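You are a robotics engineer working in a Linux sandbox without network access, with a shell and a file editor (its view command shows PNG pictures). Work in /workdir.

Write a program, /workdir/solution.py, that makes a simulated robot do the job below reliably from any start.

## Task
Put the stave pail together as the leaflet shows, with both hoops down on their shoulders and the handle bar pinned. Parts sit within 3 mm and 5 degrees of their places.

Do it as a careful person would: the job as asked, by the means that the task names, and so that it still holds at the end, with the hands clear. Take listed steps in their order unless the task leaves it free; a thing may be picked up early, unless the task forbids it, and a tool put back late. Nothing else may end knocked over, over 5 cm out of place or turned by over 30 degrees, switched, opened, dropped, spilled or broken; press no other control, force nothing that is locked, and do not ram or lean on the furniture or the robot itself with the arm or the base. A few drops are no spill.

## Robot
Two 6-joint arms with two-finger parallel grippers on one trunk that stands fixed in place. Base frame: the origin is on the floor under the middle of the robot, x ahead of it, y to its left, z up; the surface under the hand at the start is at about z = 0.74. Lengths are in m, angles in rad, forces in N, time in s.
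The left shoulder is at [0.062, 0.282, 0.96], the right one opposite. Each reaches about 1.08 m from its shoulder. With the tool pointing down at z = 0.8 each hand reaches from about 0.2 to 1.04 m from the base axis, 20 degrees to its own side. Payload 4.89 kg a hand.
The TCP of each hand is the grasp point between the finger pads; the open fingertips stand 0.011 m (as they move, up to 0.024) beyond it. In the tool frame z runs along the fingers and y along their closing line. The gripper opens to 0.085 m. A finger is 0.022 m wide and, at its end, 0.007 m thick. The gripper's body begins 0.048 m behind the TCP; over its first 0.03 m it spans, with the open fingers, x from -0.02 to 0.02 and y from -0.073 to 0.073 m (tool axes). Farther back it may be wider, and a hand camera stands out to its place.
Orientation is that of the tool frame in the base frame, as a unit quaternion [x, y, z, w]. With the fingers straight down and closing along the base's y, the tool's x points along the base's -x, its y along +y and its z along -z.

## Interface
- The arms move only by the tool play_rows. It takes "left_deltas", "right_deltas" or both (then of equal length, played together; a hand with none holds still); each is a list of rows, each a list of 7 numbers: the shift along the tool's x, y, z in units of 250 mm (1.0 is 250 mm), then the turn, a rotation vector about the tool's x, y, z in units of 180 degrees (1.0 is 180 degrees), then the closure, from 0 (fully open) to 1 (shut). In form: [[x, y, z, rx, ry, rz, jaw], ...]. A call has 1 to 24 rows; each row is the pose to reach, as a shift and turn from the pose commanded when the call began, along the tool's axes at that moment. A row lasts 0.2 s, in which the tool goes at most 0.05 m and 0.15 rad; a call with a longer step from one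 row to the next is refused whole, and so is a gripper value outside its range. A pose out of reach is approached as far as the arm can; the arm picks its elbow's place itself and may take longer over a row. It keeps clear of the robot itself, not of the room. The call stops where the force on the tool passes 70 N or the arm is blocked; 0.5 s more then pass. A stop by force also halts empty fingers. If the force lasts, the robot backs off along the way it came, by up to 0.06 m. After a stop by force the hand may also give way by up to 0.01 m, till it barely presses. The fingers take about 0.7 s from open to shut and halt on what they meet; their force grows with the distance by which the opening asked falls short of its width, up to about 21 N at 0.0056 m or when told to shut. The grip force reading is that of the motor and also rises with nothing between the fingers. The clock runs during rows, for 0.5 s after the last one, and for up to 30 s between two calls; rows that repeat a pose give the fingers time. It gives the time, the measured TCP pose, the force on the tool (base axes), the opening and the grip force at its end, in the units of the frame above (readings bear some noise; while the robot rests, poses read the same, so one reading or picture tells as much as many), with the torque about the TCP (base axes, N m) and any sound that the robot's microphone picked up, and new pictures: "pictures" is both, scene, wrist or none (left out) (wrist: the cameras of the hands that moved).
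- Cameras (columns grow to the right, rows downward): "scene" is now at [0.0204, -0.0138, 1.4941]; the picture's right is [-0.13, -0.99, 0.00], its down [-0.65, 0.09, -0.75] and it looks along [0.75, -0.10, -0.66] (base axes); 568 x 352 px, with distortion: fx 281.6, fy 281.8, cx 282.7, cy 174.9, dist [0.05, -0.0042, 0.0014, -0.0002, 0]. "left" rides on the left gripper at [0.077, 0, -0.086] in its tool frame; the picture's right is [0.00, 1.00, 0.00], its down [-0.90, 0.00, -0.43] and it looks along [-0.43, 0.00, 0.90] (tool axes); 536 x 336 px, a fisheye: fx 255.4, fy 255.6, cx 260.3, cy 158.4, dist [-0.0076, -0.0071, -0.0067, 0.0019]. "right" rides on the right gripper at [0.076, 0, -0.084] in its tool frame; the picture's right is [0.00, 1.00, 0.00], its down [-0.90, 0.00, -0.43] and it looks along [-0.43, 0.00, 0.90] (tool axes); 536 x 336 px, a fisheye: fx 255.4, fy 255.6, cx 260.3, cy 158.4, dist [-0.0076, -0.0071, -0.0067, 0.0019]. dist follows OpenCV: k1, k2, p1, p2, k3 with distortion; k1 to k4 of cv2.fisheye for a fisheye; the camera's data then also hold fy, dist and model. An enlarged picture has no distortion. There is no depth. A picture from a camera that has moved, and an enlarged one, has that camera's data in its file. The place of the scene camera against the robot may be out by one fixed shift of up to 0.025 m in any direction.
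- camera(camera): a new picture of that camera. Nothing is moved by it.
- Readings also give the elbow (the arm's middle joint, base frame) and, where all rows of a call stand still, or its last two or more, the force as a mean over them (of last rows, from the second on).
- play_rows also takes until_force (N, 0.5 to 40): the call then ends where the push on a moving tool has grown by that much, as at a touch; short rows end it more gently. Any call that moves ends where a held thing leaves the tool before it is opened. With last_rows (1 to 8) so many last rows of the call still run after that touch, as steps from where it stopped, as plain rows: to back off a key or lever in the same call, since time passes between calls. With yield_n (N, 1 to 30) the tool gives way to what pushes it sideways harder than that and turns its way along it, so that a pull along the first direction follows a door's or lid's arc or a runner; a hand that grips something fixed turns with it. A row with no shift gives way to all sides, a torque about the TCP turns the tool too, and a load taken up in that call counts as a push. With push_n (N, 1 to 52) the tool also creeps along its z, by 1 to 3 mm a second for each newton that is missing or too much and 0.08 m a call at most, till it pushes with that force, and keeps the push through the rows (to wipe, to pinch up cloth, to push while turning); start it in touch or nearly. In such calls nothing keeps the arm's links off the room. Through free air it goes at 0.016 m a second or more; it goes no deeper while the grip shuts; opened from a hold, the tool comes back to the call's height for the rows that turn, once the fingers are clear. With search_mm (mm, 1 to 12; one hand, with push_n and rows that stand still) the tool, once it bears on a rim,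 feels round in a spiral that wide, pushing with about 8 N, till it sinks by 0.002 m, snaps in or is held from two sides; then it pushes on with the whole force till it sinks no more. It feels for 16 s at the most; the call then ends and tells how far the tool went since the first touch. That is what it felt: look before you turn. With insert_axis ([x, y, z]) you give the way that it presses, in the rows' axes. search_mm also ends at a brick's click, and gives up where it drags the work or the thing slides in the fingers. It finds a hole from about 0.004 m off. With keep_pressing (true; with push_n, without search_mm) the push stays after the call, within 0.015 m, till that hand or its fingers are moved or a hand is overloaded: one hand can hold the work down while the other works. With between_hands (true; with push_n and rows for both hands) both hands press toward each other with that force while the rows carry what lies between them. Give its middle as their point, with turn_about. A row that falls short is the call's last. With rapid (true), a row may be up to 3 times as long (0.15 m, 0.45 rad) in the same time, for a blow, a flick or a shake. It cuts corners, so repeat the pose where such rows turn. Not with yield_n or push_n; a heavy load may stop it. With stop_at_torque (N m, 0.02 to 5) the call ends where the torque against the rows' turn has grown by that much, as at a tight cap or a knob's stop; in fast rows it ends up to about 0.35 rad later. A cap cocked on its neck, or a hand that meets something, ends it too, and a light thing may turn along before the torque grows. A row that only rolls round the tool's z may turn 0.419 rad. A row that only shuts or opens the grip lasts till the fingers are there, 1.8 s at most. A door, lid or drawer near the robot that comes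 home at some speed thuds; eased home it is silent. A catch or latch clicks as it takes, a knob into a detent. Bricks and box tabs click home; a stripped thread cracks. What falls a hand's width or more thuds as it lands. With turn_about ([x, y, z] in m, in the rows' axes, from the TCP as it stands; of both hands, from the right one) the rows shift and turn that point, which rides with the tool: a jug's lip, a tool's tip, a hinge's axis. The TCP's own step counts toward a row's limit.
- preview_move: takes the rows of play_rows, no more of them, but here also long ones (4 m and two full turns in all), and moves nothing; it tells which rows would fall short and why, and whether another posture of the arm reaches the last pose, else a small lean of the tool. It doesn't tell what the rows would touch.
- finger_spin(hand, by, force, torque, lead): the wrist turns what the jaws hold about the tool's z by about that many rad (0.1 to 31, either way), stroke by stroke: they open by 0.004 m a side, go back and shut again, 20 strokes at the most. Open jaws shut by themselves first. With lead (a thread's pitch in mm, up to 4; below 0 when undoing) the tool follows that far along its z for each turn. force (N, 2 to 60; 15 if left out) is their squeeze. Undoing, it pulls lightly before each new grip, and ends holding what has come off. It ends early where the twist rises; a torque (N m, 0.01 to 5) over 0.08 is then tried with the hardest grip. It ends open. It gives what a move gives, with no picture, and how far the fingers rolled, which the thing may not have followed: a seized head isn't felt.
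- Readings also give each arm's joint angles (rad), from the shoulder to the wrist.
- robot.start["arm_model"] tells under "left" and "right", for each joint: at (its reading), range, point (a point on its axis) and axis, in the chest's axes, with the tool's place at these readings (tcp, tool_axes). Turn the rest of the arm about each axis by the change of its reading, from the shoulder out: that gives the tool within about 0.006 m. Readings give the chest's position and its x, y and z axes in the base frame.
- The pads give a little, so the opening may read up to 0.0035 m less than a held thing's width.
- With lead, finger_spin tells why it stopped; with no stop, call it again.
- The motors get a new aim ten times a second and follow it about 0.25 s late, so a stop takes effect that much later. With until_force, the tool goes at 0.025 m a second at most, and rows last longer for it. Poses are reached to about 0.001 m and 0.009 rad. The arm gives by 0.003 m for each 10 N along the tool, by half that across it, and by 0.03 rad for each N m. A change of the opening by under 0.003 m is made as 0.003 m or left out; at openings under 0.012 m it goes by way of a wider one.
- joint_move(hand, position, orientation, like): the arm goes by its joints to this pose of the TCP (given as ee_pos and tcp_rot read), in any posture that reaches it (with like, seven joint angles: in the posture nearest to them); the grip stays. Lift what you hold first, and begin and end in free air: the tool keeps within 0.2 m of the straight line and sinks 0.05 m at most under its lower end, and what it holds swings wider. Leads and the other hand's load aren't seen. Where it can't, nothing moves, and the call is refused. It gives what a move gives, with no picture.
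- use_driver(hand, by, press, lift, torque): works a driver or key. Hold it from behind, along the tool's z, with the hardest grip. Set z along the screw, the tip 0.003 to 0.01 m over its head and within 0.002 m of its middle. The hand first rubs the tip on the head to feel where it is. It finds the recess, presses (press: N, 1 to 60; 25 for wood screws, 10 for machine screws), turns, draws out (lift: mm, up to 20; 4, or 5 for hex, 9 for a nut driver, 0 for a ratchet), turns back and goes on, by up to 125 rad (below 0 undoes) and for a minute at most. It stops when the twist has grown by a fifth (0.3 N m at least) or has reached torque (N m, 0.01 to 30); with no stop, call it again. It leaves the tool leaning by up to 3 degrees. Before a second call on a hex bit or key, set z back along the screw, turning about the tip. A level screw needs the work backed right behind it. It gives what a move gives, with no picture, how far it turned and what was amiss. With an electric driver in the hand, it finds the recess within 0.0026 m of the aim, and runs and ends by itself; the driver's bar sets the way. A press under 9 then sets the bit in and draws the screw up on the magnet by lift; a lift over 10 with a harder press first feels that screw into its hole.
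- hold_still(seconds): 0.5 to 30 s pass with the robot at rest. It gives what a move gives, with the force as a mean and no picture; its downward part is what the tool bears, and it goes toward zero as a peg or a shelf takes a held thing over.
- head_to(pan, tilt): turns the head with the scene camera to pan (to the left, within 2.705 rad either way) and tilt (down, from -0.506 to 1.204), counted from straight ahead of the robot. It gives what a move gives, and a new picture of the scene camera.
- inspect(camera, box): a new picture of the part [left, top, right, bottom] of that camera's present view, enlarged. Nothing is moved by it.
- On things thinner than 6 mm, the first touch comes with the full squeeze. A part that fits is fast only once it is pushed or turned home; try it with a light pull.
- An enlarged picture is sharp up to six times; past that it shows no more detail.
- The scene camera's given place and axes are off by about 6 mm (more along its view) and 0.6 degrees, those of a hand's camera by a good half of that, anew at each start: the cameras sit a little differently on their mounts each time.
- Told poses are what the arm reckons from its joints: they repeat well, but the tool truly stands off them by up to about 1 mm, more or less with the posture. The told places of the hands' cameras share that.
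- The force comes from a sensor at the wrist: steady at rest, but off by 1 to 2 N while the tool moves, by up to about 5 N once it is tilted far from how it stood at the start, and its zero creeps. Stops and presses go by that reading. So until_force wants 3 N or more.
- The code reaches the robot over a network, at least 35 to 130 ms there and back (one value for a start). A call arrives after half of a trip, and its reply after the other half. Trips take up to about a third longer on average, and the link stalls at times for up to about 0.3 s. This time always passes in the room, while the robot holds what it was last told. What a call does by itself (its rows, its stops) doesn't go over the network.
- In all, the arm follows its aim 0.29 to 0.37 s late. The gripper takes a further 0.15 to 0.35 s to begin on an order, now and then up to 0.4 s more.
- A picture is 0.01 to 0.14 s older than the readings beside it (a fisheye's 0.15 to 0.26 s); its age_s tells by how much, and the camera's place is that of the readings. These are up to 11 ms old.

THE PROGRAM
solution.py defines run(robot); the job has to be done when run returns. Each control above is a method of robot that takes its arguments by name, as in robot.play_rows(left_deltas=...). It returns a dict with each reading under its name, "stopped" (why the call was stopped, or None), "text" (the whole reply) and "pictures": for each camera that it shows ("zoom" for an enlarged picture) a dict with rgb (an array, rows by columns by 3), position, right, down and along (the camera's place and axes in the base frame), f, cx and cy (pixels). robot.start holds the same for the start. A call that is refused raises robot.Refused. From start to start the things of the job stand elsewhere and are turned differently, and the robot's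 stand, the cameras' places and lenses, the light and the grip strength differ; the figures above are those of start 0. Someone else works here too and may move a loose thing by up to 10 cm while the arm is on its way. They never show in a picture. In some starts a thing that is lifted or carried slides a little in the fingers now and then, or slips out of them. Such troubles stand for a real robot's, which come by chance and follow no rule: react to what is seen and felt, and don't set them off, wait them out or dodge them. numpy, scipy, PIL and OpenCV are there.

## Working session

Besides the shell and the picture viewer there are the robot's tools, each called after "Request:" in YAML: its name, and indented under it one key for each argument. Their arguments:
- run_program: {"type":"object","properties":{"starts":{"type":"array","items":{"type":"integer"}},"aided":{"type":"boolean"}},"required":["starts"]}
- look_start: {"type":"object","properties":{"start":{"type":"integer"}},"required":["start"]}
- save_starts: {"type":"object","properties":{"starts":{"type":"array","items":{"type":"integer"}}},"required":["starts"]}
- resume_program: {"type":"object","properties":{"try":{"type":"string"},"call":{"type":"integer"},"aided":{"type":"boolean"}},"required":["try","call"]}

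Start 0 reads:
clock: 0.0
left_ee_pos: [0.5762, 0.2945, 1.0403]
left_tcp_rot: [0.0, 1.0, 0.003, 0.0]
left_force: [0.0, 0.0, 0.0]
left_torque: [0.0, 0.0, 0.0]
left_gripper_width: 0.0851
left_gripper_force: 0.0
left_joint angles: [-0.014, 0.084, 0.0, 1.747, 1.833, 1.576, -0.014]
left_elbow: [0.096, 0.4139, 1.383]
right_ee_pos: [0.5259, -0.1928, 1.0594]
right_tcp_rot: [-0.001, 1.0, 0.0, -0.001]
right_force: [0.0, 0.0, 0.0]
right_torque: [0.0, 0.0, 0.0]
right_gripper_width: 0.0851
right_gripper_force: 0.1
right_joint angles: [0.192, 0.042, 0.0, 1.742, 1.782, 1.569, 0.19]
right_elbow: [0.0758, -0.4099, 1.385]
chest position: [-0.0, -0.0002, 0.9602]
chest axes: [[1.0, 0.0, 0.0], [0.0, 1.0, 0.0], [0.0, 0.0, 1.0]]
head pan, tilt: [-0.129, 0.721]
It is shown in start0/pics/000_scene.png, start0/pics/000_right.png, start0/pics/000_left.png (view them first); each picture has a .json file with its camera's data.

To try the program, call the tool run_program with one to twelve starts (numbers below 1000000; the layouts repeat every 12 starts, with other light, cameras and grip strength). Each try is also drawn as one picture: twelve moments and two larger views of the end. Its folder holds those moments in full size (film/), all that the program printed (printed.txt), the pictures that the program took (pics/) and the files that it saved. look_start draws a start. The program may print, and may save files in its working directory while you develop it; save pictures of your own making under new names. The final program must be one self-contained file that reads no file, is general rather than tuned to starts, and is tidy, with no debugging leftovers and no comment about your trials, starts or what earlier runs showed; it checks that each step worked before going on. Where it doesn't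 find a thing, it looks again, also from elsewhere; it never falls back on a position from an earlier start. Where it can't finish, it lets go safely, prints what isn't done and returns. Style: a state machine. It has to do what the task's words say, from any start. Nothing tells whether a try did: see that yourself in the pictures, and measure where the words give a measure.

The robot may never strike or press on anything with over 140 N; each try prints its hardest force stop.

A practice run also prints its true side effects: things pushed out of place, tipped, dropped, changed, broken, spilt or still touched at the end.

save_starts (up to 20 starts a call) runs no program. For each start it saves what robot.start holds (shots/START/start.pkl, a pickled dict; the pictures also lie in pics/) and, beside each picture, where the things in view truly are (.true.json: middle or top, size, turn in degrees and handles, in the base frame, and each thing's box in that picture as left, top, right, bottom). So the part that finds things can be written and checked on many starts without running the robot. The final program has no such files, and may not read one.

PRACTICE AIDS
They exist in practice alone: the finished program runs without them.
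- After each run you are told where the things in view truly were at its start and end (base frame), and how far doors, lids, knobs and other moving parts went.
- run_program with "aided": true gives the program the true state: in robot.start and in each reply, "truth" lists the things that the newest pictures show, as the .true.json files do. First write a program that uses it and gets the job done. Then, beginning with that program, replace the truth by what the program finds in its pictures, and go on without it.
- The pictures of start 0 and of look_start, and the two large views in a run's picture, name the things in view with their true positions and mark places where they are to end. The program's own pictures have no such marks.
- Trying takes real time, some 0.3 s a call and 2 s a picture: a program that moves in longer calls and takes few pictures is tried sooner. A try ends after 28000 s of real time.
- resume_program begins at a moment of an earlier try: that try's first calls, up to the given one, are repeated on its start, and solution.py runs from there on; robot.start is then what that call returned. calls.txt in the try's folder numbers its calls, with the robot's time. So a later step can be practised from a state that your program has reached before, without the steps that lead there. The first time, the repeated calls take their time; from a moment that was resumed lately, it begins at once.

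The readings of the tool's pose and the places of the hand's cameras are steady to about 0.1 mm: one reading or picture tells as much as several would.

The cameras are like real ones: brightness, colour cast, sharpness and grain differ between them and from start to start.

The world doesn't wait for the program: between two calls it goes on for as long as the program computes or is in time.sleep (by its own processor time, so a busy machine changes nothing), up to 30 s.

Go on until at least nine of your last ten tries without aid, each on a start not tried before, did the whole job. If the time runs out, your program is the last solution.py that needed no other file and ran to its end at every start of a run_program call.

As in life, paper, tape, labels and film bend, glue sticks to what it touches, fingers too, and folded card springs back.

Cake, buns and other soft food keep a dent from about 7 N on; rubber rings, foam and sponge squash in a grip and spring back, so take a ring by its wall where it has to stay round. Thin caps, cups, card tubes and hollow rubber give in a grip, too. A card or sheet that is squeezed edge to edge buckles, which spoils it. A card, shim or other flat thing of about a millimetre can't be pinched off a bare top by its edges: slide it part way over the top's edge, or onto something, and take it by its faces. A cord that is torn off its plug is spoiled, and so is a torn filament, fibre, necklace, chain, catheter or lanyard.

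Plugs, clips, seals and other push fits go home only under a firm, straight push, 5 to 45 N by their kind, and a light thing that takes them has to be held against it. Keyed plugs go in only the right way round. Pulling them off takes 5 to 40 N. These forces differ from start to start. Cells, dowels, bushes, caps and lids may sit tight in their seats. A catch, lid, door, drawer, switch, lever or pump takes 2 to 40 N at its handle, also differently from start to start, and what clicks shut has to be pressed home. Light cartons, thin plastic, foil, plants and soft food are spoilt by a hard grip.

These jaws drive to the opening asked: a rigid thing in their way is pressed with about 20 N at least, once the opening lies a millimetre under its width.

```bash
cd /workdir; ls -laR . | head -50; cat start0/pics/*.json; nproc; free -g; python3 -c "import cv2, scipy, numpy; print(cv2.__version__, scipy.__version__, numpy.__version__)"; pip list 2>/dev/null
```

```text
.:
total 16
drwxr-xr-x  4 agent agent 4096 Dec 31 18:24 .
drwxr-xr-x 22 root  root  4096 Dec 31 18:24 ..
drwxr-xr-x  2 agent agent 4096 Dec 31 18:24 pics
drwxr-xr-x  3 agent agent 4096 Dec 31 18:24 start0

./pics:
total 8
drwxr-xr-x 2 agent agent 4096 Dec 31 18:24 .
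drwxr-xr-x 4 agent agent 4096 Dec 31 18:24 ..

./start0:
total 12
drwxr-xr-x 3 agent agent 4096 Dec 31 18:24 .
drwxr-xr-x 4 agent agent 4096 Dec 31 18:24 ..
drwxr-xr-x 2 agent agent 4096 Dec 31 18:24 pics

./start0/pics:
total 836
drwxr-xr-x 2 agent agent   4096 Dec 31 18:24 .
drwxr-xr-x 3 agent agent   4096 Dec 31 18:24 ..
-rw-r--r-- 1 agent agent    272 Jan  1  1970 000_left.json
-rw-r--r-- 1 agent agent 261345 Jan  1  1970 000_left.png
-rw-r--r-- 1 agent agent    272 Jan  1  1970 000_right.json
-rw-r--r-- 1 agent agent 249868 Jan  1  1970 000_right.png
-rw-r--r-- 1 agent agent    275 Jan  1  1970 000_scene.json
-rw-r--r-- 1 agent agent 317631 Jan  1  1970 000_scene.png
{"position": [0.5003, 0.2939, 1.126], "right": [-0.0011, 1.0, 0.0044], "down": [0.9018, -0.0009, 0.4321], "along": [0.4321, 0.0044, -0.9018], "f": 255.4, "cx": 260.3, "cy": 158.4, "fy": 255.6, "dist": [-0.0076, -0.0071, -0.0067, 0.0019], "model": "fisheye", "age_s": 0.22}{"position": [0.4498, -0.193, 1.1435], "right": [-0.0014, 1.0, 0.001], "down": [0.9027, 0.0008, 0.4305], "along": [0.4305, 0.0015, -0.9027], "f": 255.4, "cx": 260.3, "cy": 158.4, "fy": 255.6, "dist": [-0.0076, -0.0071, -0.0067, 0.0019], "model": "fisheye", "age_s": 0.204}{"position": [0.0204, -0.0138, 1.4941], "right": [-0.1288, -0.9917, 0.0], "down": [-0.654, 0.085, -0.7517], "along": [0.7454, -0.0968, -0.6595], "f": 281.6, "cx": 282.7, "cy": 174.9, "fy": 281.8, "dist": [0.05, -0.0042, 0.0014, -0.0002, 0], "model": "radial", "age_s": 0.028}2
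               total        used        free      shared  buff/cache   available
Mem:               3           0           3           0           0           3
Swap:              0           0           0
4.12.0 1.16.1 2.3.5
```

View /workdir/start0/pics/000_scene.png

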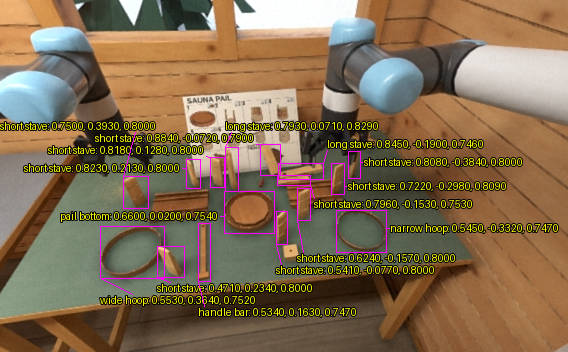

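View /workdir/start0/pics/000_right.png

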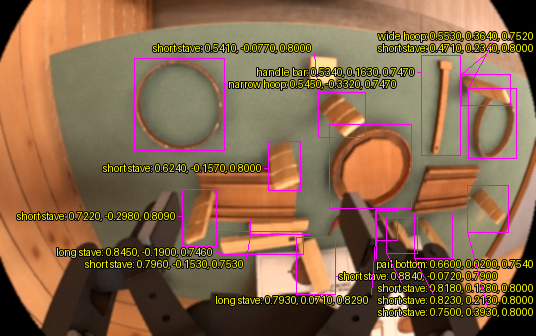

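View /workdir/start0/pics/000_left.png

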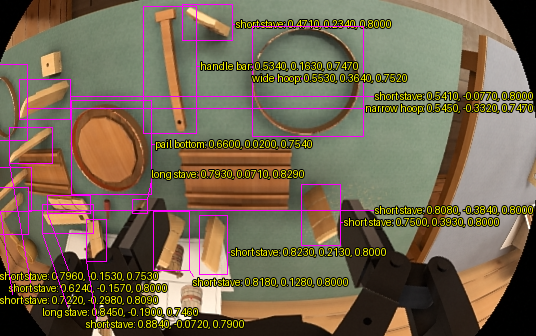

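Request:
save_starts:
  starts: [0,1,2,3,4,5,6,7,8,9,10,11]

```text
shots/0: start.pkl, pics/000_scene.true.json, pics/000_right.true.json, pics/000_left.true.json
shots/1: start.pkl, pics/000_scene.true.json, pics/000_right.true.json, pics/000_left.true.json
shots/2: start.pkl, pics/000_scene.true.json, pics/000_right.true.json, pics/000_left.true.json
shots/3: start.pkl, pics/000_scene.true.json, pics/000_right.true.json, pics/000_left.true.json
shots/4: start.pkl, pics/000_scene.true.json, pics/000_right.true.json, pics/000_left.true.json
shots/5: start.pkl, pics/000_scene.true.json, pics/000_right.true.json, pics/000_left.true.json
shots/6: start.pkl, pics/000_scene.true.json, pics/000_right.true.json, pics/000_left.true.json
shots/7: start.pkl, pics/000_scene.true.json, pics/000_right.true.json, pics/000_left.true.json
shots/8: start.pkl, pics/000_scene.true.json, pics/000_right.true.json, pics/000_left.true.json
shots/9: start.pkl, pics/000_scene.true.json, pics/000_right.true.json, pics/000_left.true.json
shots/10: start.pkl, pics/000_scene.true.json, pics/000_right.true.json, pics/000_left.true.json
shots/11: start.pkl, pics/000_scene.true.json, pics/000_right.true.json, pics/000_left.true.json
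```

```bash
cd /workdir; ls -R shots/0; cat shots/0/pics/000_scene.true.json; echo; python3 -c "
import pickle
s=pickle.load(open('shots/0/start.pkl','rb'))
for k,v in s.items():
    if k=='pictures':
        for c,p in v.items():
            print(c,{a:(b if a!='rgb' else b.shape) for a,b in p.items()})
    else: print(k,':',v)
"
```

```text
shots/0:
pics
start.pkl

shots/0/pics:
000_left.json
000_left.png
000_left.true.json
000_right.json
000_right.png
000_right.true.json
000_scene.json
000_scene.png
000_scene.true.json
{"time_s": 0.0, "things": [{"name": "pail bottom", "centre": [0.66, 0.02, 0.754], "size": [0.168, 0.168, 0.028], "yaw": -90.0, "tilt": 0, "foot_top_z": [0.74, 0.768], "box": [224, 191, 274, 233]}, {"name": "short stave", "centre": [0.796, -0.153, 0.753], "size": [0.041, 0.016, 0.12], "yaw": 1.0, "tilt": 90, "foot_top_z": [0.739, 0.767], "box": [277, 175, 310, 185]}, {"name": "short stave", "centre": [0.624, -0.157, 0.8], "size": [0.041, 0.016, 0.12], "yaw": -65.0, "tilt": 0, "foot_top_z": [0.74, 0.86], "box": [297, 188, 310, 220]}, {"name": "short stave", "centre": [0.722, -0.298, 0.809], "size": [0.041, 0.016, 0.12], "yaw": -59.0, "tilt": 0, "foot_top_z": [0.749, 0.869], "box": [331, 163, 344, 194]}, {"name": "long stave", "centre": [0.845, -0.19, 0.746], "size": [0.041, 0.016, 0.178], "yaw": -171.0, "tilt": 92, "foot_top_z": [0.734, 0.758], "box": [278, 163, 323, 179]}, {"name": "short stave", "centre": [0.884, -0.072, 0.79], "size": [0.041, 0.016, 0.12], "yaw": -71.0, "tilt": 43, "foot_top_z": [0.739, 0.842], "box": [260, 144, 280, 175]}, {"name": "short stave", "centre": [0.808, -0.384, 0.8], "size": [0.041, 0.016, 0.12], "yaw": 139.0, "tilt": 0, "foot_top_z": [0.74, 0.86], "box": [348, 151, 360, 178]}, {"name": "short stave", "centre": [0.818, 0.128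, 0.8], "size": [0.041, 0.016, 0.12], "yaw": -122.0, "tilt": 0, "foot_top_z": [0.74, 0.86], "box": [210, 157, 224, 187]}, {"name": "short stave", "centre": [0.823, 0.213, 0.8], "size": [0.041, 0.016, 0.12], "yaw": 32.0, "tilt": 0, "foot_top_z": [0.74, 0.86], "box": [186, 159, 200, 188]}, {"name": "short stave", "centre": [0.471, 0.234, 0.8], "size": [0.041, 0.016, 0.12], "yaw": 58.0, "tilt": 0, "foot_top_z": [0.74, 0.86], "box": [157, 246, 184, 277]}, {"name": "long stave", "centre": [0.793, 0.071, 0.829], "size": [0.041, 0.016, 0.178], "yaw": 27.0, "tilt": 0, "foot_top_z": [0.74, 0.918], "box": [225, 147, 238, 191]}, {"name": "short stave", "centre": [0.541, -0.077, 0.8], "size": [0.041, 0.016, 0.12], "yaw": -48.0, "tilt": 0, "foot_top_z": [0.74, 0.86], "box": [276, 211, 287, 244]}, {"name": "short stave", "centre": [0.75, 0.393, 0.8], "size": [0.041, 0.016, 0.12], "yaw": -50.0, "tilt": 0, "foot_top_z": [0.74, 0.86], "box": [123, 176, 148, 208]}, {"name": "wide hoop", "centre": [0.553, 0.364, 0.752], "size": [0.161, 0.161, 0.024], "yaw": 100.0, "tilt": 0, "foot_top_z": [0.74, 0.764], "box": [100, 226, 164, 278]}, {"name": "narrow hoop", "centre": [0.545, -0.332, 0.747], "size": [0.156, 0.156, 0.015], "yaw": 112.0, "tilt": 0, "foot_top_z": [0.74, 0.755], "box": [336, 210, 386, 252]}, {"name": "handle bar", "centre": [0.534, 0.163, 0.747], "size": [0.194, 0.03, 0.014], "yaw": 5.0, "tilt": 0, "foot_top_z": [0.74, 0.754], "box": [198, 223, 210, 281]}]}
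stopped : None
text : clock: 0.0
left_ee_pos: [0.5762, 0.2945, 1.0403]
left_tcp_rot: [0.0, 1.0, 0.003, 0.0]
left_force: [0.0, 0.0, 0.0]
left_torque: [0.0, 0.0, 0.0]
left_gripper_width: 0.0851
left_gripper_force: 0.0
left_joint angles: [-0.014, 0.084, 0.0, 1.747, 1.833, 1.576, -0.014]
left_elbow: [0.096, 0.4139, 1.383]
right_ee_pos: [0.5259, -0.1928, 1.0594]
right_tcp_rot: [-0.001, 1.0, 0.0, -0.001]
right_force: [0.0, 0.0, 0.0]
right_torque: [0.0, 0.0, 0.0]
right_gripper_width: 0.0851
right_gripper_force: 0.1
right_joint angles: [0.192, 0.042, 0.0, 1.742, 1.782, 1.569, 0.19]
right_elbow: [0.0758, -0.4099, 1.385]
chest position: [-0.0, -0.0002, 0.9602]
chest axes: [[1.0, 0.0, 0.0], [0.0, 1.0, 0.0], [0.0, 0.0, 1.0]]
head pan, tilt: [-0.129, 0.721]
clock : 0.0
left_ee_pos : [0.5762, 0.2945, 1.0403]
left_tcp_rot : [0.0, 1.0, 0.003, 0.0]
left_force : [0.0, 0.0, 0.0]
left_torque : [0.0, 0.0, 0.0]
left_gripper_width : 0.0851
left_gripper_force : 0.0
left_joint angles : [-0.014, 0.084, 0.0, 1.747, 1.833, 1.576, -0.014]
left_elbow : [0.096, 0.4139, 1.383]
right_ee_pos : [0.5259, -0.1928, 1.0594]
right_tcp_rot : [-0.001, 1.0, 0.0, -0.001]
right_force : [0.0, 0.0, 0.0]
right_torque : [0.0, 0.0, 0.0]
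right_gripper_width : 0.0851
right_gripper_force : 0.1
right_joint angles : [0.192, 0.042, 0.0, 1.742, 1.782, 1.569, 0.19]
right_elbow : [0.0758, -0.4099, 1.385]
chest position : [-0.0, -0.0002, 0.9602]
chest axes : [[1.0, 0.0, 0.0], [0.0, 1.0, 0.0], [0.0, 0.0, 1.0]]
head pan, tilt : [-0.129, 0.721]
scene {'position': array([ 0.0204, -0.0138,  1.4941]), 'right': array([-0.1288, -0.9917,  0.    ]), 'down': array([-0.654 ,  0.085 , -0.7517]), 'along': array([ 0.7454, -0.0968, -0.6595]), 'f': 281.6, 'cx': 282.7, 'cy': 174.9, 'fy': 281.8, 'dist': array([ 0.05  , -0.0042,  0.0014, -0.0002,  0.    ]), 'model': 'radial', 'age_s': 0.028, 'rgb': (352, 568, 3)}
right {'position': array([ 0.4498, -0.193 ,  1.1435]), 'right': array([-0.0014,  1.    ,  0.001 ]), 'down': array([9.027e-01, 8.000e-04, 4.305e-01]), 'along': array([ 0.4305,  0.0015, -0.9027]), 'f': 255.4, 'cx': 260.3, 'cy': 158.4, 'fy': 255.6, 'dist': array([-0.0076, -0.0071, -0.0067,  0.0019]), 'model': 'fisheye', 'age_s': 0.204, 'rgb': (336, 536, 3)}
left {'position': array([0.5003, 0.2939, 1.126 ]), 'right': array([-0.0011,  1.    ,  0.0044]), 'down': array([ 9.018e-01, -9.000e-04,  4.321e-01]), 'along': array([ 0.4321,  0.0044, -0.9018]), 'f': 255.4, 'cx': 260.3, 'cy': 158.4, 'fy': 255.6, 'dist': array([-0.0076, -0.0071, -0.0067,  0.0019]), 'model': 'fisheye', 'age_s': 0.22, 'rgb': (336, 536, 3)}
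arm_model : {'left': {'at': [-0.01414, 0.0843, 0.0, 1.74742, 1.83207, 1.57516, -0.01379], 'range': [[-2.96706, 2.96706], [-1.65806, 1.95477], [0.0, 0.0], [0.03491, 2.86234], [-1.15192, 4.76475], [-2.96706, 2.96706], [-3.05433, 3.05433]], 'point': [[0.06, 0.42, 0.0], [0.062, 0.282, 0.0], [0.062, 0.282, 0.0], [0.0959, 0.4135, 0.4235], [0.4746, 0.4189, 0.3224], [0.4764, 0.2919, 0.3224], [0.5764, 0.2938, 0.2224]], 'axis': [[0.0, 0.0, -1.0], [-0.0142, 0.9999, 0.0], [0.0, 0.0, 0.0], [-0.0142, 0.9999, 0.0], [0.0142, -0.9999, 0.0], [0.9999, 0.0142, 0.0003], [-0.0002, -0.0044, 1.0]], 'slides': [False, False, False, False, False, False, False], 'tcp': [0.5764, 0.2944, 0.0803], 'tool_axes': [[-1.0, -0.0004, -0.0002], [-0.0004, 1.0, 0.0044], [0.0002, 0.0044, -1.0]]}, 'right': {'at': [0.19199, 0.04241, 0.0, 1.74149, 1.78233, 1.56975, 0.19111], 'range': [[-2.96706, 2.96706], [-1.65806, 1.95477], [0.0, 0.0], [0.03491, 2.86234], [-1.15192, 4.76475], [-2.96706, 2.96706], [-3.05433, 3.05433]], 'point': [[0.06, -0.42, 0.0], [0.0337, -0.2845, 0.0], [0.0337, -0.2845, 0.0], [0.0764, -0.4097, 0.4246], [0.4525, -0.3366, 0.3417], [0.4282, -0.2119, 0.3417], [0.5262, -0.1928, 0.2415]], 'axis': [[0.0, 0.0, 1.0], [-0.1908, 0.9816, 0.0], [0.0, 0.0, 0.0], [-0.1908, 0.9816, 0.0], [0.1908, -0.9816, 0.0], [-0.9816, -0.1908, 0.0016], [-0.0018, 0.0008, -1.0]], 'slides': [False, False, False, False, False, False, False], 'tcp': [0.5259, -0.1926, 0.0995], 'tool_axes': [[-1.0, -0.0009, 0.0018], [-0.0009, 1.0, 0.0008], [-0.0018, 0.0008, -1.0]]}}
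```

```bash
cd /workdir; mkdir -p v; python3 -c "
import pickle,cv2,numpy as np
ims=[]
for i in range(12):
    s=pickle.load(open(f'shots/{i}/start.pkl','rb'))
    ims.append(s['pictures']['scene']['rgb'][:,:,::-1])
    print(i,s['pictures']['scene']['rgb'].shape, s['left_ee_pos'], s['right_ee_pos'], s['head pan, tilt'] if 'head pan, tilt' in s else None)
ims=[cv2.resize(a,(568,352)) for a in ims]
cv2.imwrite('v/all.png',np.vstack([np.hstack(ims[j*3:j*3+3]) for j in range(4)]))
"
```

```text
0 (352, 568, 3) [0.5762, 0.2945, 1.0403] [0.5259, -0.1928, 1.0594] [-0.129, 0.721]
1 (352, 568, 3) [0.6533, 0.3643, 0.9838] [0.5357, -0.1646, 1.0699] [0.079, 0.78]
2 (352, 568, 3) [0.6879, 0.4202, 1.0628] [0.6942, -0.2386, 0.9843] [0.127, 0.806]
3 (352, 568, 3) [0.6417, 0.4473, 1.0527] [0.6603, -0.1685, 0.9926] [0.124, 0.768]
4 (352, 568, 3) [0.5164, 0.2168, 1.0642] [0.6701, -0.3077, 1.0092] [-0.003, 0.789]
5 (352, 568, 3) [0.7108, 0.3432, 0.9966] [0.5227, -0.2017, 1.0134] [0.056, 0.852]
6 (352, 568, 3) [0.5287, 0.2789, 1.0067] [0.586, -0.2552, 0.9907] [0.031, 0.812]
7 (352, 568, 3) [0.5329, 0.2845, 1.0877] [0.6096, -0.1939, 1.0737] [0.082, 0.787]
8 (352, 568, 3) [0.5692, 0.2887, 1.0394] [0.6143, -0.1822, 1.0361] [0.106, 0.812]
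9 (352, 568, 3) [0.6219, 0.3758, 1.0827] [0.5398, -0.1513, 1.0406] [0.028, 0.782]
10 (352, 568, 3) [0.5719, 0.2714, 1.0304] [0.5921, -0.1896, 1.0067] [-0.033, 0.806]
11 (352, 568, 3) [0.6447, 0.4771, 0.9904] [0.6423, -0.1999, 1.0829] [0.129, 0.826]
```

View /workdir/v/all.png

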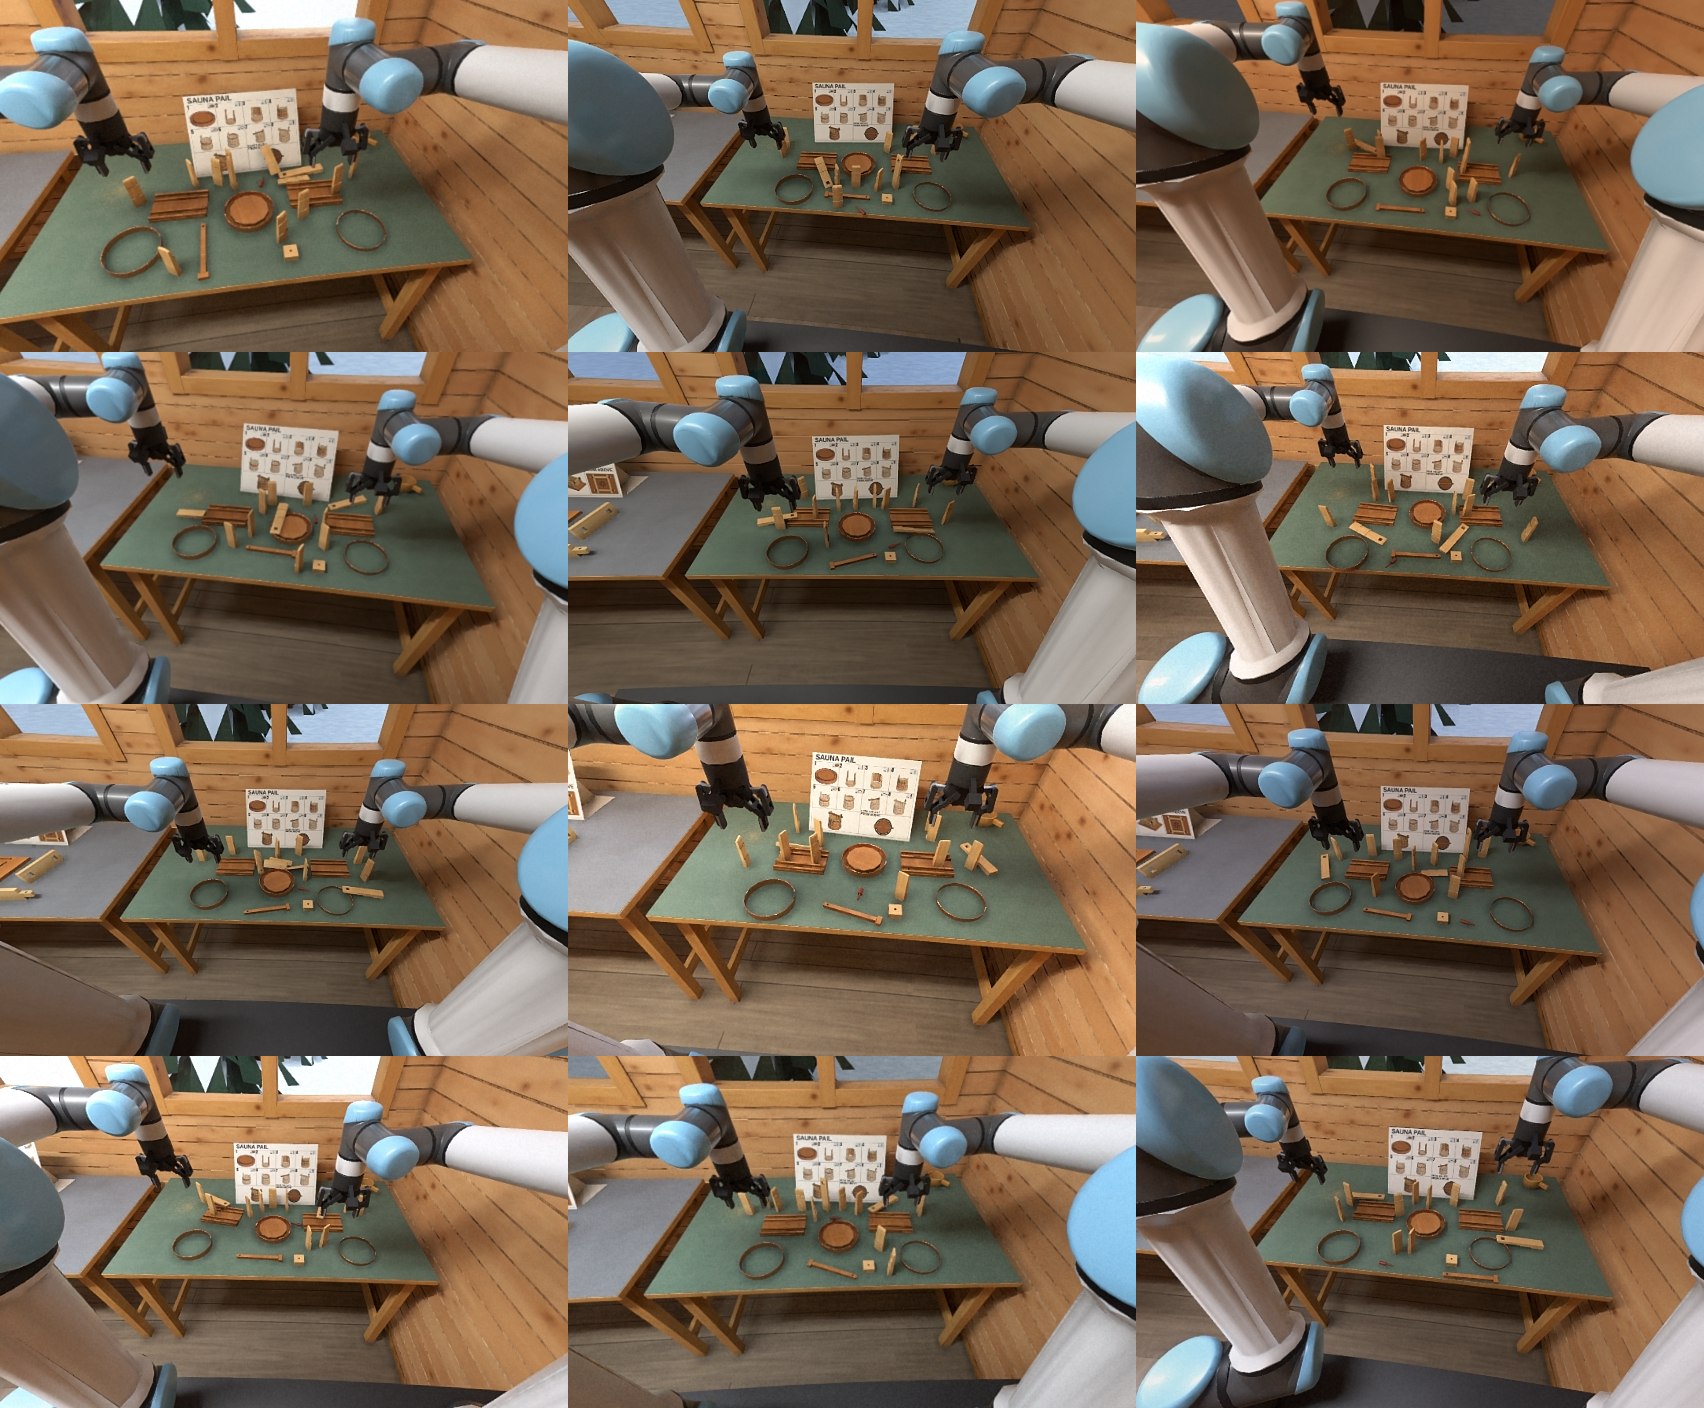

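```bash
cd /workdir; cat > solution.py <<'EOF'
import numpy as np, cv2, pickle
def run(robot):
    print(robot.start.get('truth'))
    def z(name, cam, box):
        r = robot.inspect(camera=cam, box=box)
        print(r['text'])
        p = r['pictures']['zoom']
        print({k:(v if k!='rgb' else v.shape) for k,v in p.items()})
        cv2.imwrite(name+'.png', p['rgb'][:,:,::-1])
    z('leaf','scene',[235,42,365,142])
    z('leaf_a','scene',[240,45,305,95])
    z('leaf_b','scene',[295,50,360,100])
    z('leaf_c','scene',[238,85,303,135])
    z('leaf_d','scene',[290,88,355,138])
    z('bottom','scene',[260,130,335,185])
    z('bar','scene',[250,178,345,230])
    z('rackl','scene',[190,100,280,180])
    z('hoopl','scene',[165,165,240,222])
    z('hoopr','scene',[358,170,430,225])
    r=robot.camera(camera='left'); print(r['text']); print(r.keys())
EOF
python3 - <<'EOF'
import json
for i in range(12):
    seen={}
    for c in ['scene','left','right']:
        for t in json.load(open(f'/workdir/shots/{i}/pics/000_{c}.true.json'))['things']:
            seen[(t['name'],tuple(t['centre']))]=t
    print('START',i)
    for k,t in sorted(seen.items()):
        print('  ',t['name'],t['centre'],t['size'] if i==0 or 'stave' not in t['name'] else '',t['yaw'],t['tilt'],t['foot_top_z'],{a:b for a,b in t.items() if a not in('name','centre','size','yaw','tilt','foot_top_z','box')} or '')
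EOF
```

```text
START 0
   handle bar [0.534, 0.163, 0.747] [0.194, 0.03, 0.014] 5.0 0 [0.74, 0.754] 
   long stave [0.793, 0.071, 0.829] [0.041, 0.016, 0.178] 27.0 0 [0.74, 0.918] 
   long stave [0.845, -0.19, 0.746] [0.041, 0.016, 0.178] -171.0 92 [0.734, 0.758] 
   narrow hoop [0.545, -0.332, 0.747] [0.156, 0.156, 0.015] 112.0 0 [0.74, 0.755] 
   pail bottom [0.66, 0.02, 0.754] [0.168, 0.168, 0.028] -90.0 0 [0.74, 0.768] 
   short stave [0.471, 0.234, 0.8] [0.041, 0.016, 0.12] 58.0 0 [0.74, 0.86] 
   short stave [0.541, -0.077, 0.8] [0.041, 0.016, 0.12] -48.0 0 [0.74, 0.86] 
   short stave [0.624, -0.157, 0.8] [0.041, 0.016, 0.12] -65.0 0 [0.74, 0.86] 
   short stave [0.722, -0.298, 0.809] [0.041, 0.016, 0.12] -59.0 0 [0.749, 0.869] 
   short stave [0.75, 0.393, 0.8] [0.041, 0.016, 0.12] -50.0 0 [0.74, 0.86] 
   short stave [0.796, -0.153, 0.753] [0.041, 0.016, 0.12] 1.0 90 [0.739, 0.767] 
   short stave [0.808, -0.384, 0.8] [0.041, 0.016, 0.12] 139.0 0 [0.74, 0.86] 
   short stave [0.818, 0.128, 0.8] [0.041, 0.016, 0.12] -122.0 0 [0.74, 0.86] 
   short stave [0.823, 0.213, 0.8] [0.041, 0.016, 0.12] 32.0 0 [0.74, 0.86] 
   short stave [0.884, -0.072, 0.79] [0.041, 0.016, 0.12] -71.0 43 [0.739, 0.842] 
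   wide hoop [0.553, 0.364, 0.752] [0.161, 0.161, 0.024] 100.0 0 [0.74, 0.764] 
START 1
   handle bar [0.639, 0.071, 0.747] [0.194, 0.03, 0.014] -91.0 0 [0.74, 0.754] 
   long stave [0.719, -0.133, 0.829]  22.0 0 [0.74, 0.918] 
   long stave [0.764, 0.195, 0.761]  116.0 99 [0.739, 0.784] 
   narrow hoop [0.673, -0.284, 0.747] [0.156, 0.156, 0.015] 178.0 0 [0.74, 0.755] 
   pail bottom [0.835, 0.038, 0.754] [0.168, 0.168, 0.028] -87.0 0 [0.74, 0.768] 
   short stave [0.588, 0.105, 0.8]  -80.0 0 [0.74, 0.86] 
   short stave [0.696, -0.055, 0.8]  150.0 0 [0.74, 0.86] 
   short stave [0.699, 0.123, 0.8]  -156.0 0 [0.74, 0.86] 
   short stave [0.705, 0.041, 0.8]  -84.0 0 [0.74, 0.86] 
   short stave [0.786, -0.147, 0.8]  152.0 0 [0.74, 0.86] 
   short stave [0.886, 0.413, 0.8]  -33.0 0 [0.74, 0.86] 
   short stave [0.957, 0.424, 0.8]  -86.0 0 [0.74, 0.86] 
   short stave [0.968, -0.105, 0.8]  -128.0 0 [0.74, 0.86] 
   short stave [0.98, -0.344, 0.8]  7.0 0 [0.74, 0.86] 
   short stave [1.043, -0.244, 0.8]  80.0 0 [0.74, 0.86] 
   wide hoop [0.656, 0.303, 0.752] [0.161, 0.161, 0.024] 79.0 0 [0.74, 0.764] 
START 2
   handle bar [0.531, 0.149, 0.747] [0.194, 0.03, 0.014] -89.0 0 [0.74, 0.754] 
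   long stave [0.77, -0.092, 0.838]  -171.0 0 [0.749, 0.927] 
   long stave [0.891, 0.396, 0.746]  -23.0 92 [0.733, 0.759] 
   narrow hoop [0.588, -0.267, 0.747] [0.156, 0.156, 0.015] 167.0 0 [0.74, 0.755] 
   pail bottom [0.681, 0.1, 0.754] [0.168, 0.168, 0.028] 79.0 0 [0.74, 0.768] 
   short stave [0.591, -0.051, 0.8]  25.0 0 [0.74, 0.86] 
   short stave [0.618, -0.125, 0.8]  30.0 0 [0.74, 0.86] 
   short stave [0.668, -0.039, 0.8]  42.0 0 [0.74, 0.86] 
   short stave [0.781, -0.312, 0.8]  -37.0 0 [0.74, 0.86] 
   short stave [0.82, 0.294, 0.809]  -85.0 0 [0.749, 0.869] 
   short stave [0.834, 0.007, 0.8]  7.0 0 [0.74, 0.86] 
   short stave [0.845, 0.095, 0.8]  -36.0 0 [0.74, 0.86] 
   short stave [0.873, 0.458, 0.8]  -50.0 0 [0.74, 0.86] 
   short stave [0.88, -0.048, 0.8]  72.0 0 [0.74, 0.86] 
   short stave [0.882, 0.305, 0.8]  38.0 0 [0.74, 0.86] 
   wide hoop [0.58, 0.383, 0.752] [0.161, 0.161, 0.024] -59.0 0 [0.74, 0.764] 
START 3
   handle bar [0.638, 0.133, 0.747] [0.194, 0.03, 0.014] 87.0 0 [0.74, 0.754] 
   long stave [0.795, 0.121, 0.776]  86.0 90 [0.768, 0.784] 
   long stave [0.963, -0.162, 0.746]  -153.0 92 [0.733, 0.759] 
   narrow hoop [0.655, -0.21, 0.747] [0.156, 0.156, 0.015] -99.0 0 [0.74, 0.755] 
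   pail bottom [0.76, 0.07, 0.754] [0.168, 0.168, 0.028] -90.0 0 [0.74, 0.768] 
   short stave [0.571, 0.025, 0.8]  158.0 0 [0.74, 0.86] 
   short stave [0.651, 0.279, 0.8]  66.0 0 [0.74, 0.86] 
   short stave [0.685, -0.059, 0.8]  45.0 0 [0.74, 0.86] 
   short stave [0.718, 0.221, 0.8]  169.0 0 [0.74, 0.86] 
   short stave [0.763, -0.06, 0.8]  -18.0 0 [0.74, 0.86] 
   short stave [0.804, 0.503, 0.747]  178.0 94 [0.734, 0.76] 
   short stave [0.855, 0.201, 0.8]  -127.0 0 [0.74, 0.86] 
   short stave [0.918, -0.286, 0.8]  -170.0 0 [0.74, 0.86] 
   short stave [0.92, 0.17, 0.8]  -84.0 0 [0.74, 0.86] 
   short stave [0.94, 0.015, 0.8]  110.0 0 [0.74, 0.86] 
   wide hoop [0.644, 0.425, 0.752] [0.161, 0.161, 0.024] -92.0 0 [0.74, 0.764] 
START 4
   handle bar [0.573, -0.003, 0.747] [0.194, 0.03, 0.014] -73.0 0 [0.74, 0.754] 
   long stave [0.738, -0.265, 0.755]  177.0 90 [0.738, 0.772] 
   long stave [0.804, 0.348, 0.75]  15.0 89 [0.74, 0.761] 
   narrow hoop [0.641, -0.29, 0.747] [0.156, 0.156, 0.015] -90.0 0 [0.74, 0.755] 
   pail bottom [0.752, -0.015, 0.754] [0.168, 0.168, 0.028] -99.0 0 [0.74, 0.768] 
   short stave [0.66, 0.108, 0.8]  4.0 0 [0.74, 0.86] 
   short stave [0.752, 0.321, 0.8]  -87.0 0 [0.74, 0.86] 
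   short stave [0.795, -0.42, 0.8]  -52.0 0 [0.74, 0.86] 
   short stave [0.82, 0.175, 0.809]  173.0 0 [0.749, 0.869] 
   short stave [0.886, 0.071, 0.8]  12.0 0 [0.74, 0.86] 
   short stave [0.898, -0.009, 0.8]  -165.0 0 [0.74, 0.86] 
   short stave [0.901, -0.156, 0.8]  131.0 0 [0.74, 0.86] 
   short stave [0.918, -0.105, 0.8]  1.0 0 [0.74, 0.86] 
   short stave [0.923, -0.306, 0.8]  -24.0 0 [0.74, 0.86] 
   short stave [0.979, 0.252, 0.8]  -46.0 0 [0.74, 0.86] 
   wide hoop [0.613, 0.263, 0.752] [0.161, 0.161, 0.024] -49.0 0 [0.74, 0.764] 
START 5
   handle bar [0.485, 0.06, 0.747] [0.194, 0.03, 0.014] -90.0 0 [0.74, 0.754] 
   long stave [0.58, -0.095, 0.747]  55.0 91 [0.737, 0.758] 
   long stave [0.582, 0.274, 0.748]  153.0 90 [0.74, 0.756] 
   narrow hoop [0.512, -0.233, 0.747] [0.156, 0.156, 0.015] -86.0 0 [0.74, 0.755] 
   pail bottom [0.707, 0.025, 0.754] [0.168, 0.168, 0.028] -5.0 0 [0.74, 0.768] 
   short stave [0.563, -0.017, 0.8]  -124.0 0 [0.74, 0.86] 
   short stave [0.602, -0.382, 0.8]  178.0 0 [0.74, 0.86] 
   short stave [0.623, 0.444, 0.8]  77.0 0 [0.74, 0.86] 
   short stave [0.722, -0.154, 0.809]  115.0 0 [0.749, 0.869] 
   short stave [0.741, -0.097, 0.8]  3.0 0 [0.74, 0.86] 
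   short stave [0.803, 0.201, 0.8]  -26.0 0 [0.74, 0.86] 
   short stave [0.805, 0.28, 0.8]  162.0 0 [0.74, 0.86] 
   short stave [0.837, -0.163, 0.8]  -108.0 0 [0.74, 0.86] 
   short stave [0.848, -0.256, 0.8]  -167.0 0 [0.74, 0.86] 
   short stave [0.917, 0.31, 0.8]  -141.0 0 [0.74, 0.86] 
   wide hoop [0.477, 0.329, 0.752] [0.161, 0.161, 0.024] -81.0 0 [0.74, 0.764] 
START 6
   handle bar [0.51, 0.078, 0.747] [0.194, 0.03, 0.014] 100.0 0 [0.74, 0.754] 
   long stave [0.616, -0.343, 0.753]  175.0 87 [0.739, 0.768] 
   long stave [0.797, 0.141, 0.757]  105.0 90 [0.738, 0.777] 
   narrow hoop [0.571, -0.214, 0.747] [0.156, 0.156, 0.015] -176.0 0 [0.74, 0.755] 
   pail bottom [0.661, 0.043, 0.754] [0.168, 0.168, 0.028] 12.0 0 [0.74, 0.768] 
   short stave [0.701, -0.091, 0.8]  5.0 0 [0.74, 0.86] 
   short stave [0.708, -0.373, 0.8]  -156.0 0 [0.74, 0.86] 
   short stave [0.761, -0.049, 0.759]  11.0 90 [0.737, 0.78] 
   short stave [0.783, 0.056, 0.756]  174.0 90 [0.738, 0.773] 
   short stave [0.812, 0.032, 0.747]  -11.0 93 [0.734, 0.76] 
   short stave [0.819, 0.441, 0.8]  80.0 0 [0.74, 0.86] 
   short stave [0.824, -0.367, 0.8]  101.0 0 [0.74, 0.86] 
   short stave [0.857, 0.052, 0.8]  -157.0 0 [0.74, 0.86] 
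   short stave [0.877, 0.294, 0.8]  86.0 0 [0.74, 0.86] 
   short stave [0.885, -0.063, 0.8]  -127.0 0 [0.74, 0.86] 
   wide hoop [0.586, 0.341, 0.752] [0.161, 0.161, 0.024] 30.0 0 [0.74, 0.764] 
START 7
   handle bar [0.569, 0.04, 0.747] [0.194, 0.03, 0.014] 75.0 0 [0.74, 0.754] 
   long stave [0.872, 0.268, 0.756]  178.0 90 [0.738, 0.775] 
   long stave [0.873, -0.411, 0.746]  113.0 92 [0.733, 0.759] 
   narrow hoop [0.65, -0.307, 0.747] [0.156, 0.156, 0.015] 96.0 0 [0.74, 0.755] 
   pail bottom [0.813, 0.014, 0.754] [0.168, 0.168, 0.028] -41.0 0 [0.74, 0.768] 
   short stave [0.649, -0.113, 0.8]  58.0 0 [0.74, 0.86] 
   short stave [0.764, 0.44, 0.8]  2.0 0 [0.74, 0.86] 
   short stave [0.794, 0.19, 0.809]  -32.0 0 [0.749, 0.869] 
   short stave [0.803, 0.304, 0.809]  154.0 0 [0.749, 0.869] 
   short stave [0.812, -0.254, 0.809]  94.0 0 [0.749, 0.869] 
   short stave [0.822, -0.371, 0.8]  43.0 0 [0.74, 0.86] 
   short stave [0.91, 0.195, 0.8]  50.0 0 [0.74, 0.86] 
   short stave [0.978, -0.249, 0.8]  76.0 0 [0.74, 0.86] 
   short stave [0.99, 0.3, 0.8]  10.0 0 [0.74, 0.86] 
   short stave [1.045, -0.251, 0.8]  -103.0 0 [0.74, 0.86] 
   wide hoop [0.599, 0.307, 0.752] [0.161, 0.161, 0.024] 138.0 0 [0.74, 0.764] 
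START 8
   handle bar [0.538, 0.171, 0.747] [0.194, 0.03, 0.014] 84.0 0 [0.74, 0.754] 
   long stave [0.775, 0.509, 0.746]  114.0 92 [0.733, 0.759] 
   long stave [0.89, -0.144, 0.829]  15.0 0 [0.74, 0.918] 
   narrow hoop [0.586, -0.306, 0.747] [0.156, 0.156, 0.015] -30.0 0 [0.74, 0.755] 
   pail bottom [0.674, 0.075, 0.754] [0.168, 0.168, 0.028] -87.0 0 [0.74, 0.768] 
   short stave [0.636, 0.23, 0.8]  150.0 0 [0.74, 0.86] 
   short stave [0.652, -0.084, 0.8]  -107.0 0 [0.74, 0.86] 
   short stave [0.768, -0.117, 0.809]  27.0 0 [0.749, 0.869] 
   short stave [0.78, -0.002, 0.748]  5.0 90 [0.74, 0.756] 
   short stave [0.814, 0.092, 0.8]  -11.0 0 [0.74, 0.86] 
   short stave [0.844, 0.462, 0.8]  49.0 0 [0.74, 0.86] 
   short stave [0.85, 0.005, 0.8]  -142.0 0 [0.74, 0.86] 
   short stave [0.87, 0.18, 0.8]  -74.0 0 [0.74, 0.86] 
   short stave [0.887, 0.309, 0.8]  -83.0 0 [0.74, 0.86] 
   short stave [0.927, -0.23, 0.8]  -105.0 0 [0.74, 0.86] 
   wide hoop [0.59, 0.41, 0.752] [0.161, 0.161, 0.024] -145.0 0 [0.74, 0.764] 
START 9
   handle bar [0.598, 0.12, 0.747] [0.194, 0.03, 0.014] 88.0 0 [0.74, 0.754] 
   long stave [0.913, -0.172, 0.757]  -102.0 84 [0.739, 0.776] 
   long stave [0.97, 0.383, 0.754]  -35.0 86 [0.739, 0.77] 
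   narrow hoop [0.647, -0.294, 0.747] [0.156, 0.156, 0.015] -84.0 0 [0.74, 0.755] 
   pail bottom [0.76, 0.07, 0.754] [0.168, 0.168, 0.028] -90.0 0 [0.74, 0.768] 
   short stave [0.663, -0.088, 0.8]  12.0 0 [0.74, 0.86] 
   short stave [0.679, -0.153, 0.8]  136.0 0 [0.74, 0.86] 
   short stave [0.863, 0.191, 0.8]  34.0 0 [0.74, 0.86] 
   short stave [0.87, 0.374, 0.809]  60.0 0 [0.749, 0.869] 
   short stave [0.889, -0.352, 0.8]  -81.0 0 [0.74, 0.86] 
   short stave [0.911, 0.135, 0.8]  23.0 0 [0.74, 0.86] 
   short stave [0.921, 0.007, 0.8]  5.0 0 [0.74, 0.86] 
   short stave [0.923, -0.296, 0.8]  152.0 0 [0.74, 0.86] 
   short stave [0.936, 0.081, 0.8]  -94.0 0 [0.74, 0.86] 
   short stave [0.972, 0.453, 0.8]  48.0 0 [0.74, 0.86] 
   wide hoop [0.658, 0.413, 0.752] [0.161, 0.161, 0.024] -160.0 0 [0.74, 0.764] 
START 10
   handle bar [0.527, 0.04, 0.747] [0.194, 0.03, 0.014] -112.0 0 [0.74, 0.754] 
   long stave [0.874, 0.073, 0.829]  54.0 0 [0.74, 0.918] 
   long stave [0.891, -0.195, 0.755]  -139.0 86 [0.739, 0.771] 
   narrow hoop [0.578, -0.296, 0.747] [0.156, 0.156, 0.015] 176.0 0 [0.74, 0.755] 
   pail bottom [0.689, 0.017, 0.754] [0.168, 0.168, 0.028] -92.0 0 [0.74, 0.768] 
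   short stave [0.515, -0.171, 0.8]  173.0 0 [0.74, 0.86] 
   short stave [0.626, -0.144, 0.8]  -139.0 0 [0.74, 0.86] 
   short stave [0.813, 0.122, 0.8]  8.0 0 [0.74, 0.86] 
   short stave [0.831, -0.351, 0.8]  -1.0 0 [0.74, 0.86] 
   short stave [0.846, -0.074, 0.8]  134.0 0 [0.74, 0.86] 
   short stave [0.858, 0.421, 0.8]  76.0 0 [0.74, 0.86] 
   short stave [0.875, 0.186, 0.8]  -102.0 0 [0.74, 0.86] 
   short stave [0.878, -0.003, 0.8]  -44.0 0 [0.74, 0.86] 
   short stave [0.883, 0.294, 0.8]  -20.0 0 [0.74, 0.86] 
   short stave [0.908, 0.351, 0.8]  24.0 0 [0.74, 0.86] 
   wide hoop [0.579, 0.304, 0.752] [0.161, 0.161, 0.024] -4.0 0 [0.74, 0.764] 
START 11
   handle bar [0.474, -0.112, 0.747] [0.194, 0.03, 0.014] 91.0 0 [0.74, 0.754] 
   long stave [0.658, -0.31, 0.753]  -180.0 87 [0.739, 0.767] 
   long stave [0.872, 0.378, 0.746]  5.0 92 [0.733, 0.759] 
   narrow hoop [0.592, -0.19, 0.747] [0.156, 0.156, 0.015] -90.0 0 [0.74, 0.755] 
   pail bottom [0.71, 0.07, 0.754] [0.168, 0.168, 0.028] -90.0 0 [0.74, 0.768] 
   short stave [0.559, 0.162, 0.8]  132.0 0 [0.74, 0.86] 
   short stave [0.569, 0.112, 0.8]  161.0 0 [0.74, 0.86] 
   short stave [0.708, 0.44, 0.8]  -137.0 0 [0.74, 0.86] 
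   short stave [0.734, -0.288, 0.8]  96.0 0 [0.74, 0.86] 
   short stave [0.767, 0.193, 0.8]  -67.0 0 [0.74, 0.86] 
   short stave [0.81, 0.433, 0.8]  -118.0 0 [0.74, 0.86] 
   short stave [0.839, 0.07, 0.8]  163.0 0 [0.74, 0.86] 
   short stave [0.861, 0.135, 0.8]  148.0 0 [0.74, 0.86] 
   short stave [0.865, -0.047, 0.8]  -125.0 0 [0.74, 0.86] 
   short stave [0.901, -0.254, 0.8]  -168.0 0 [0.74, 0.86] 
   wide hoop [0.548, 0.393, 0.752] [0.161, 0.161, 0.024] -49.0 0 [0.74, 0.764] 
```

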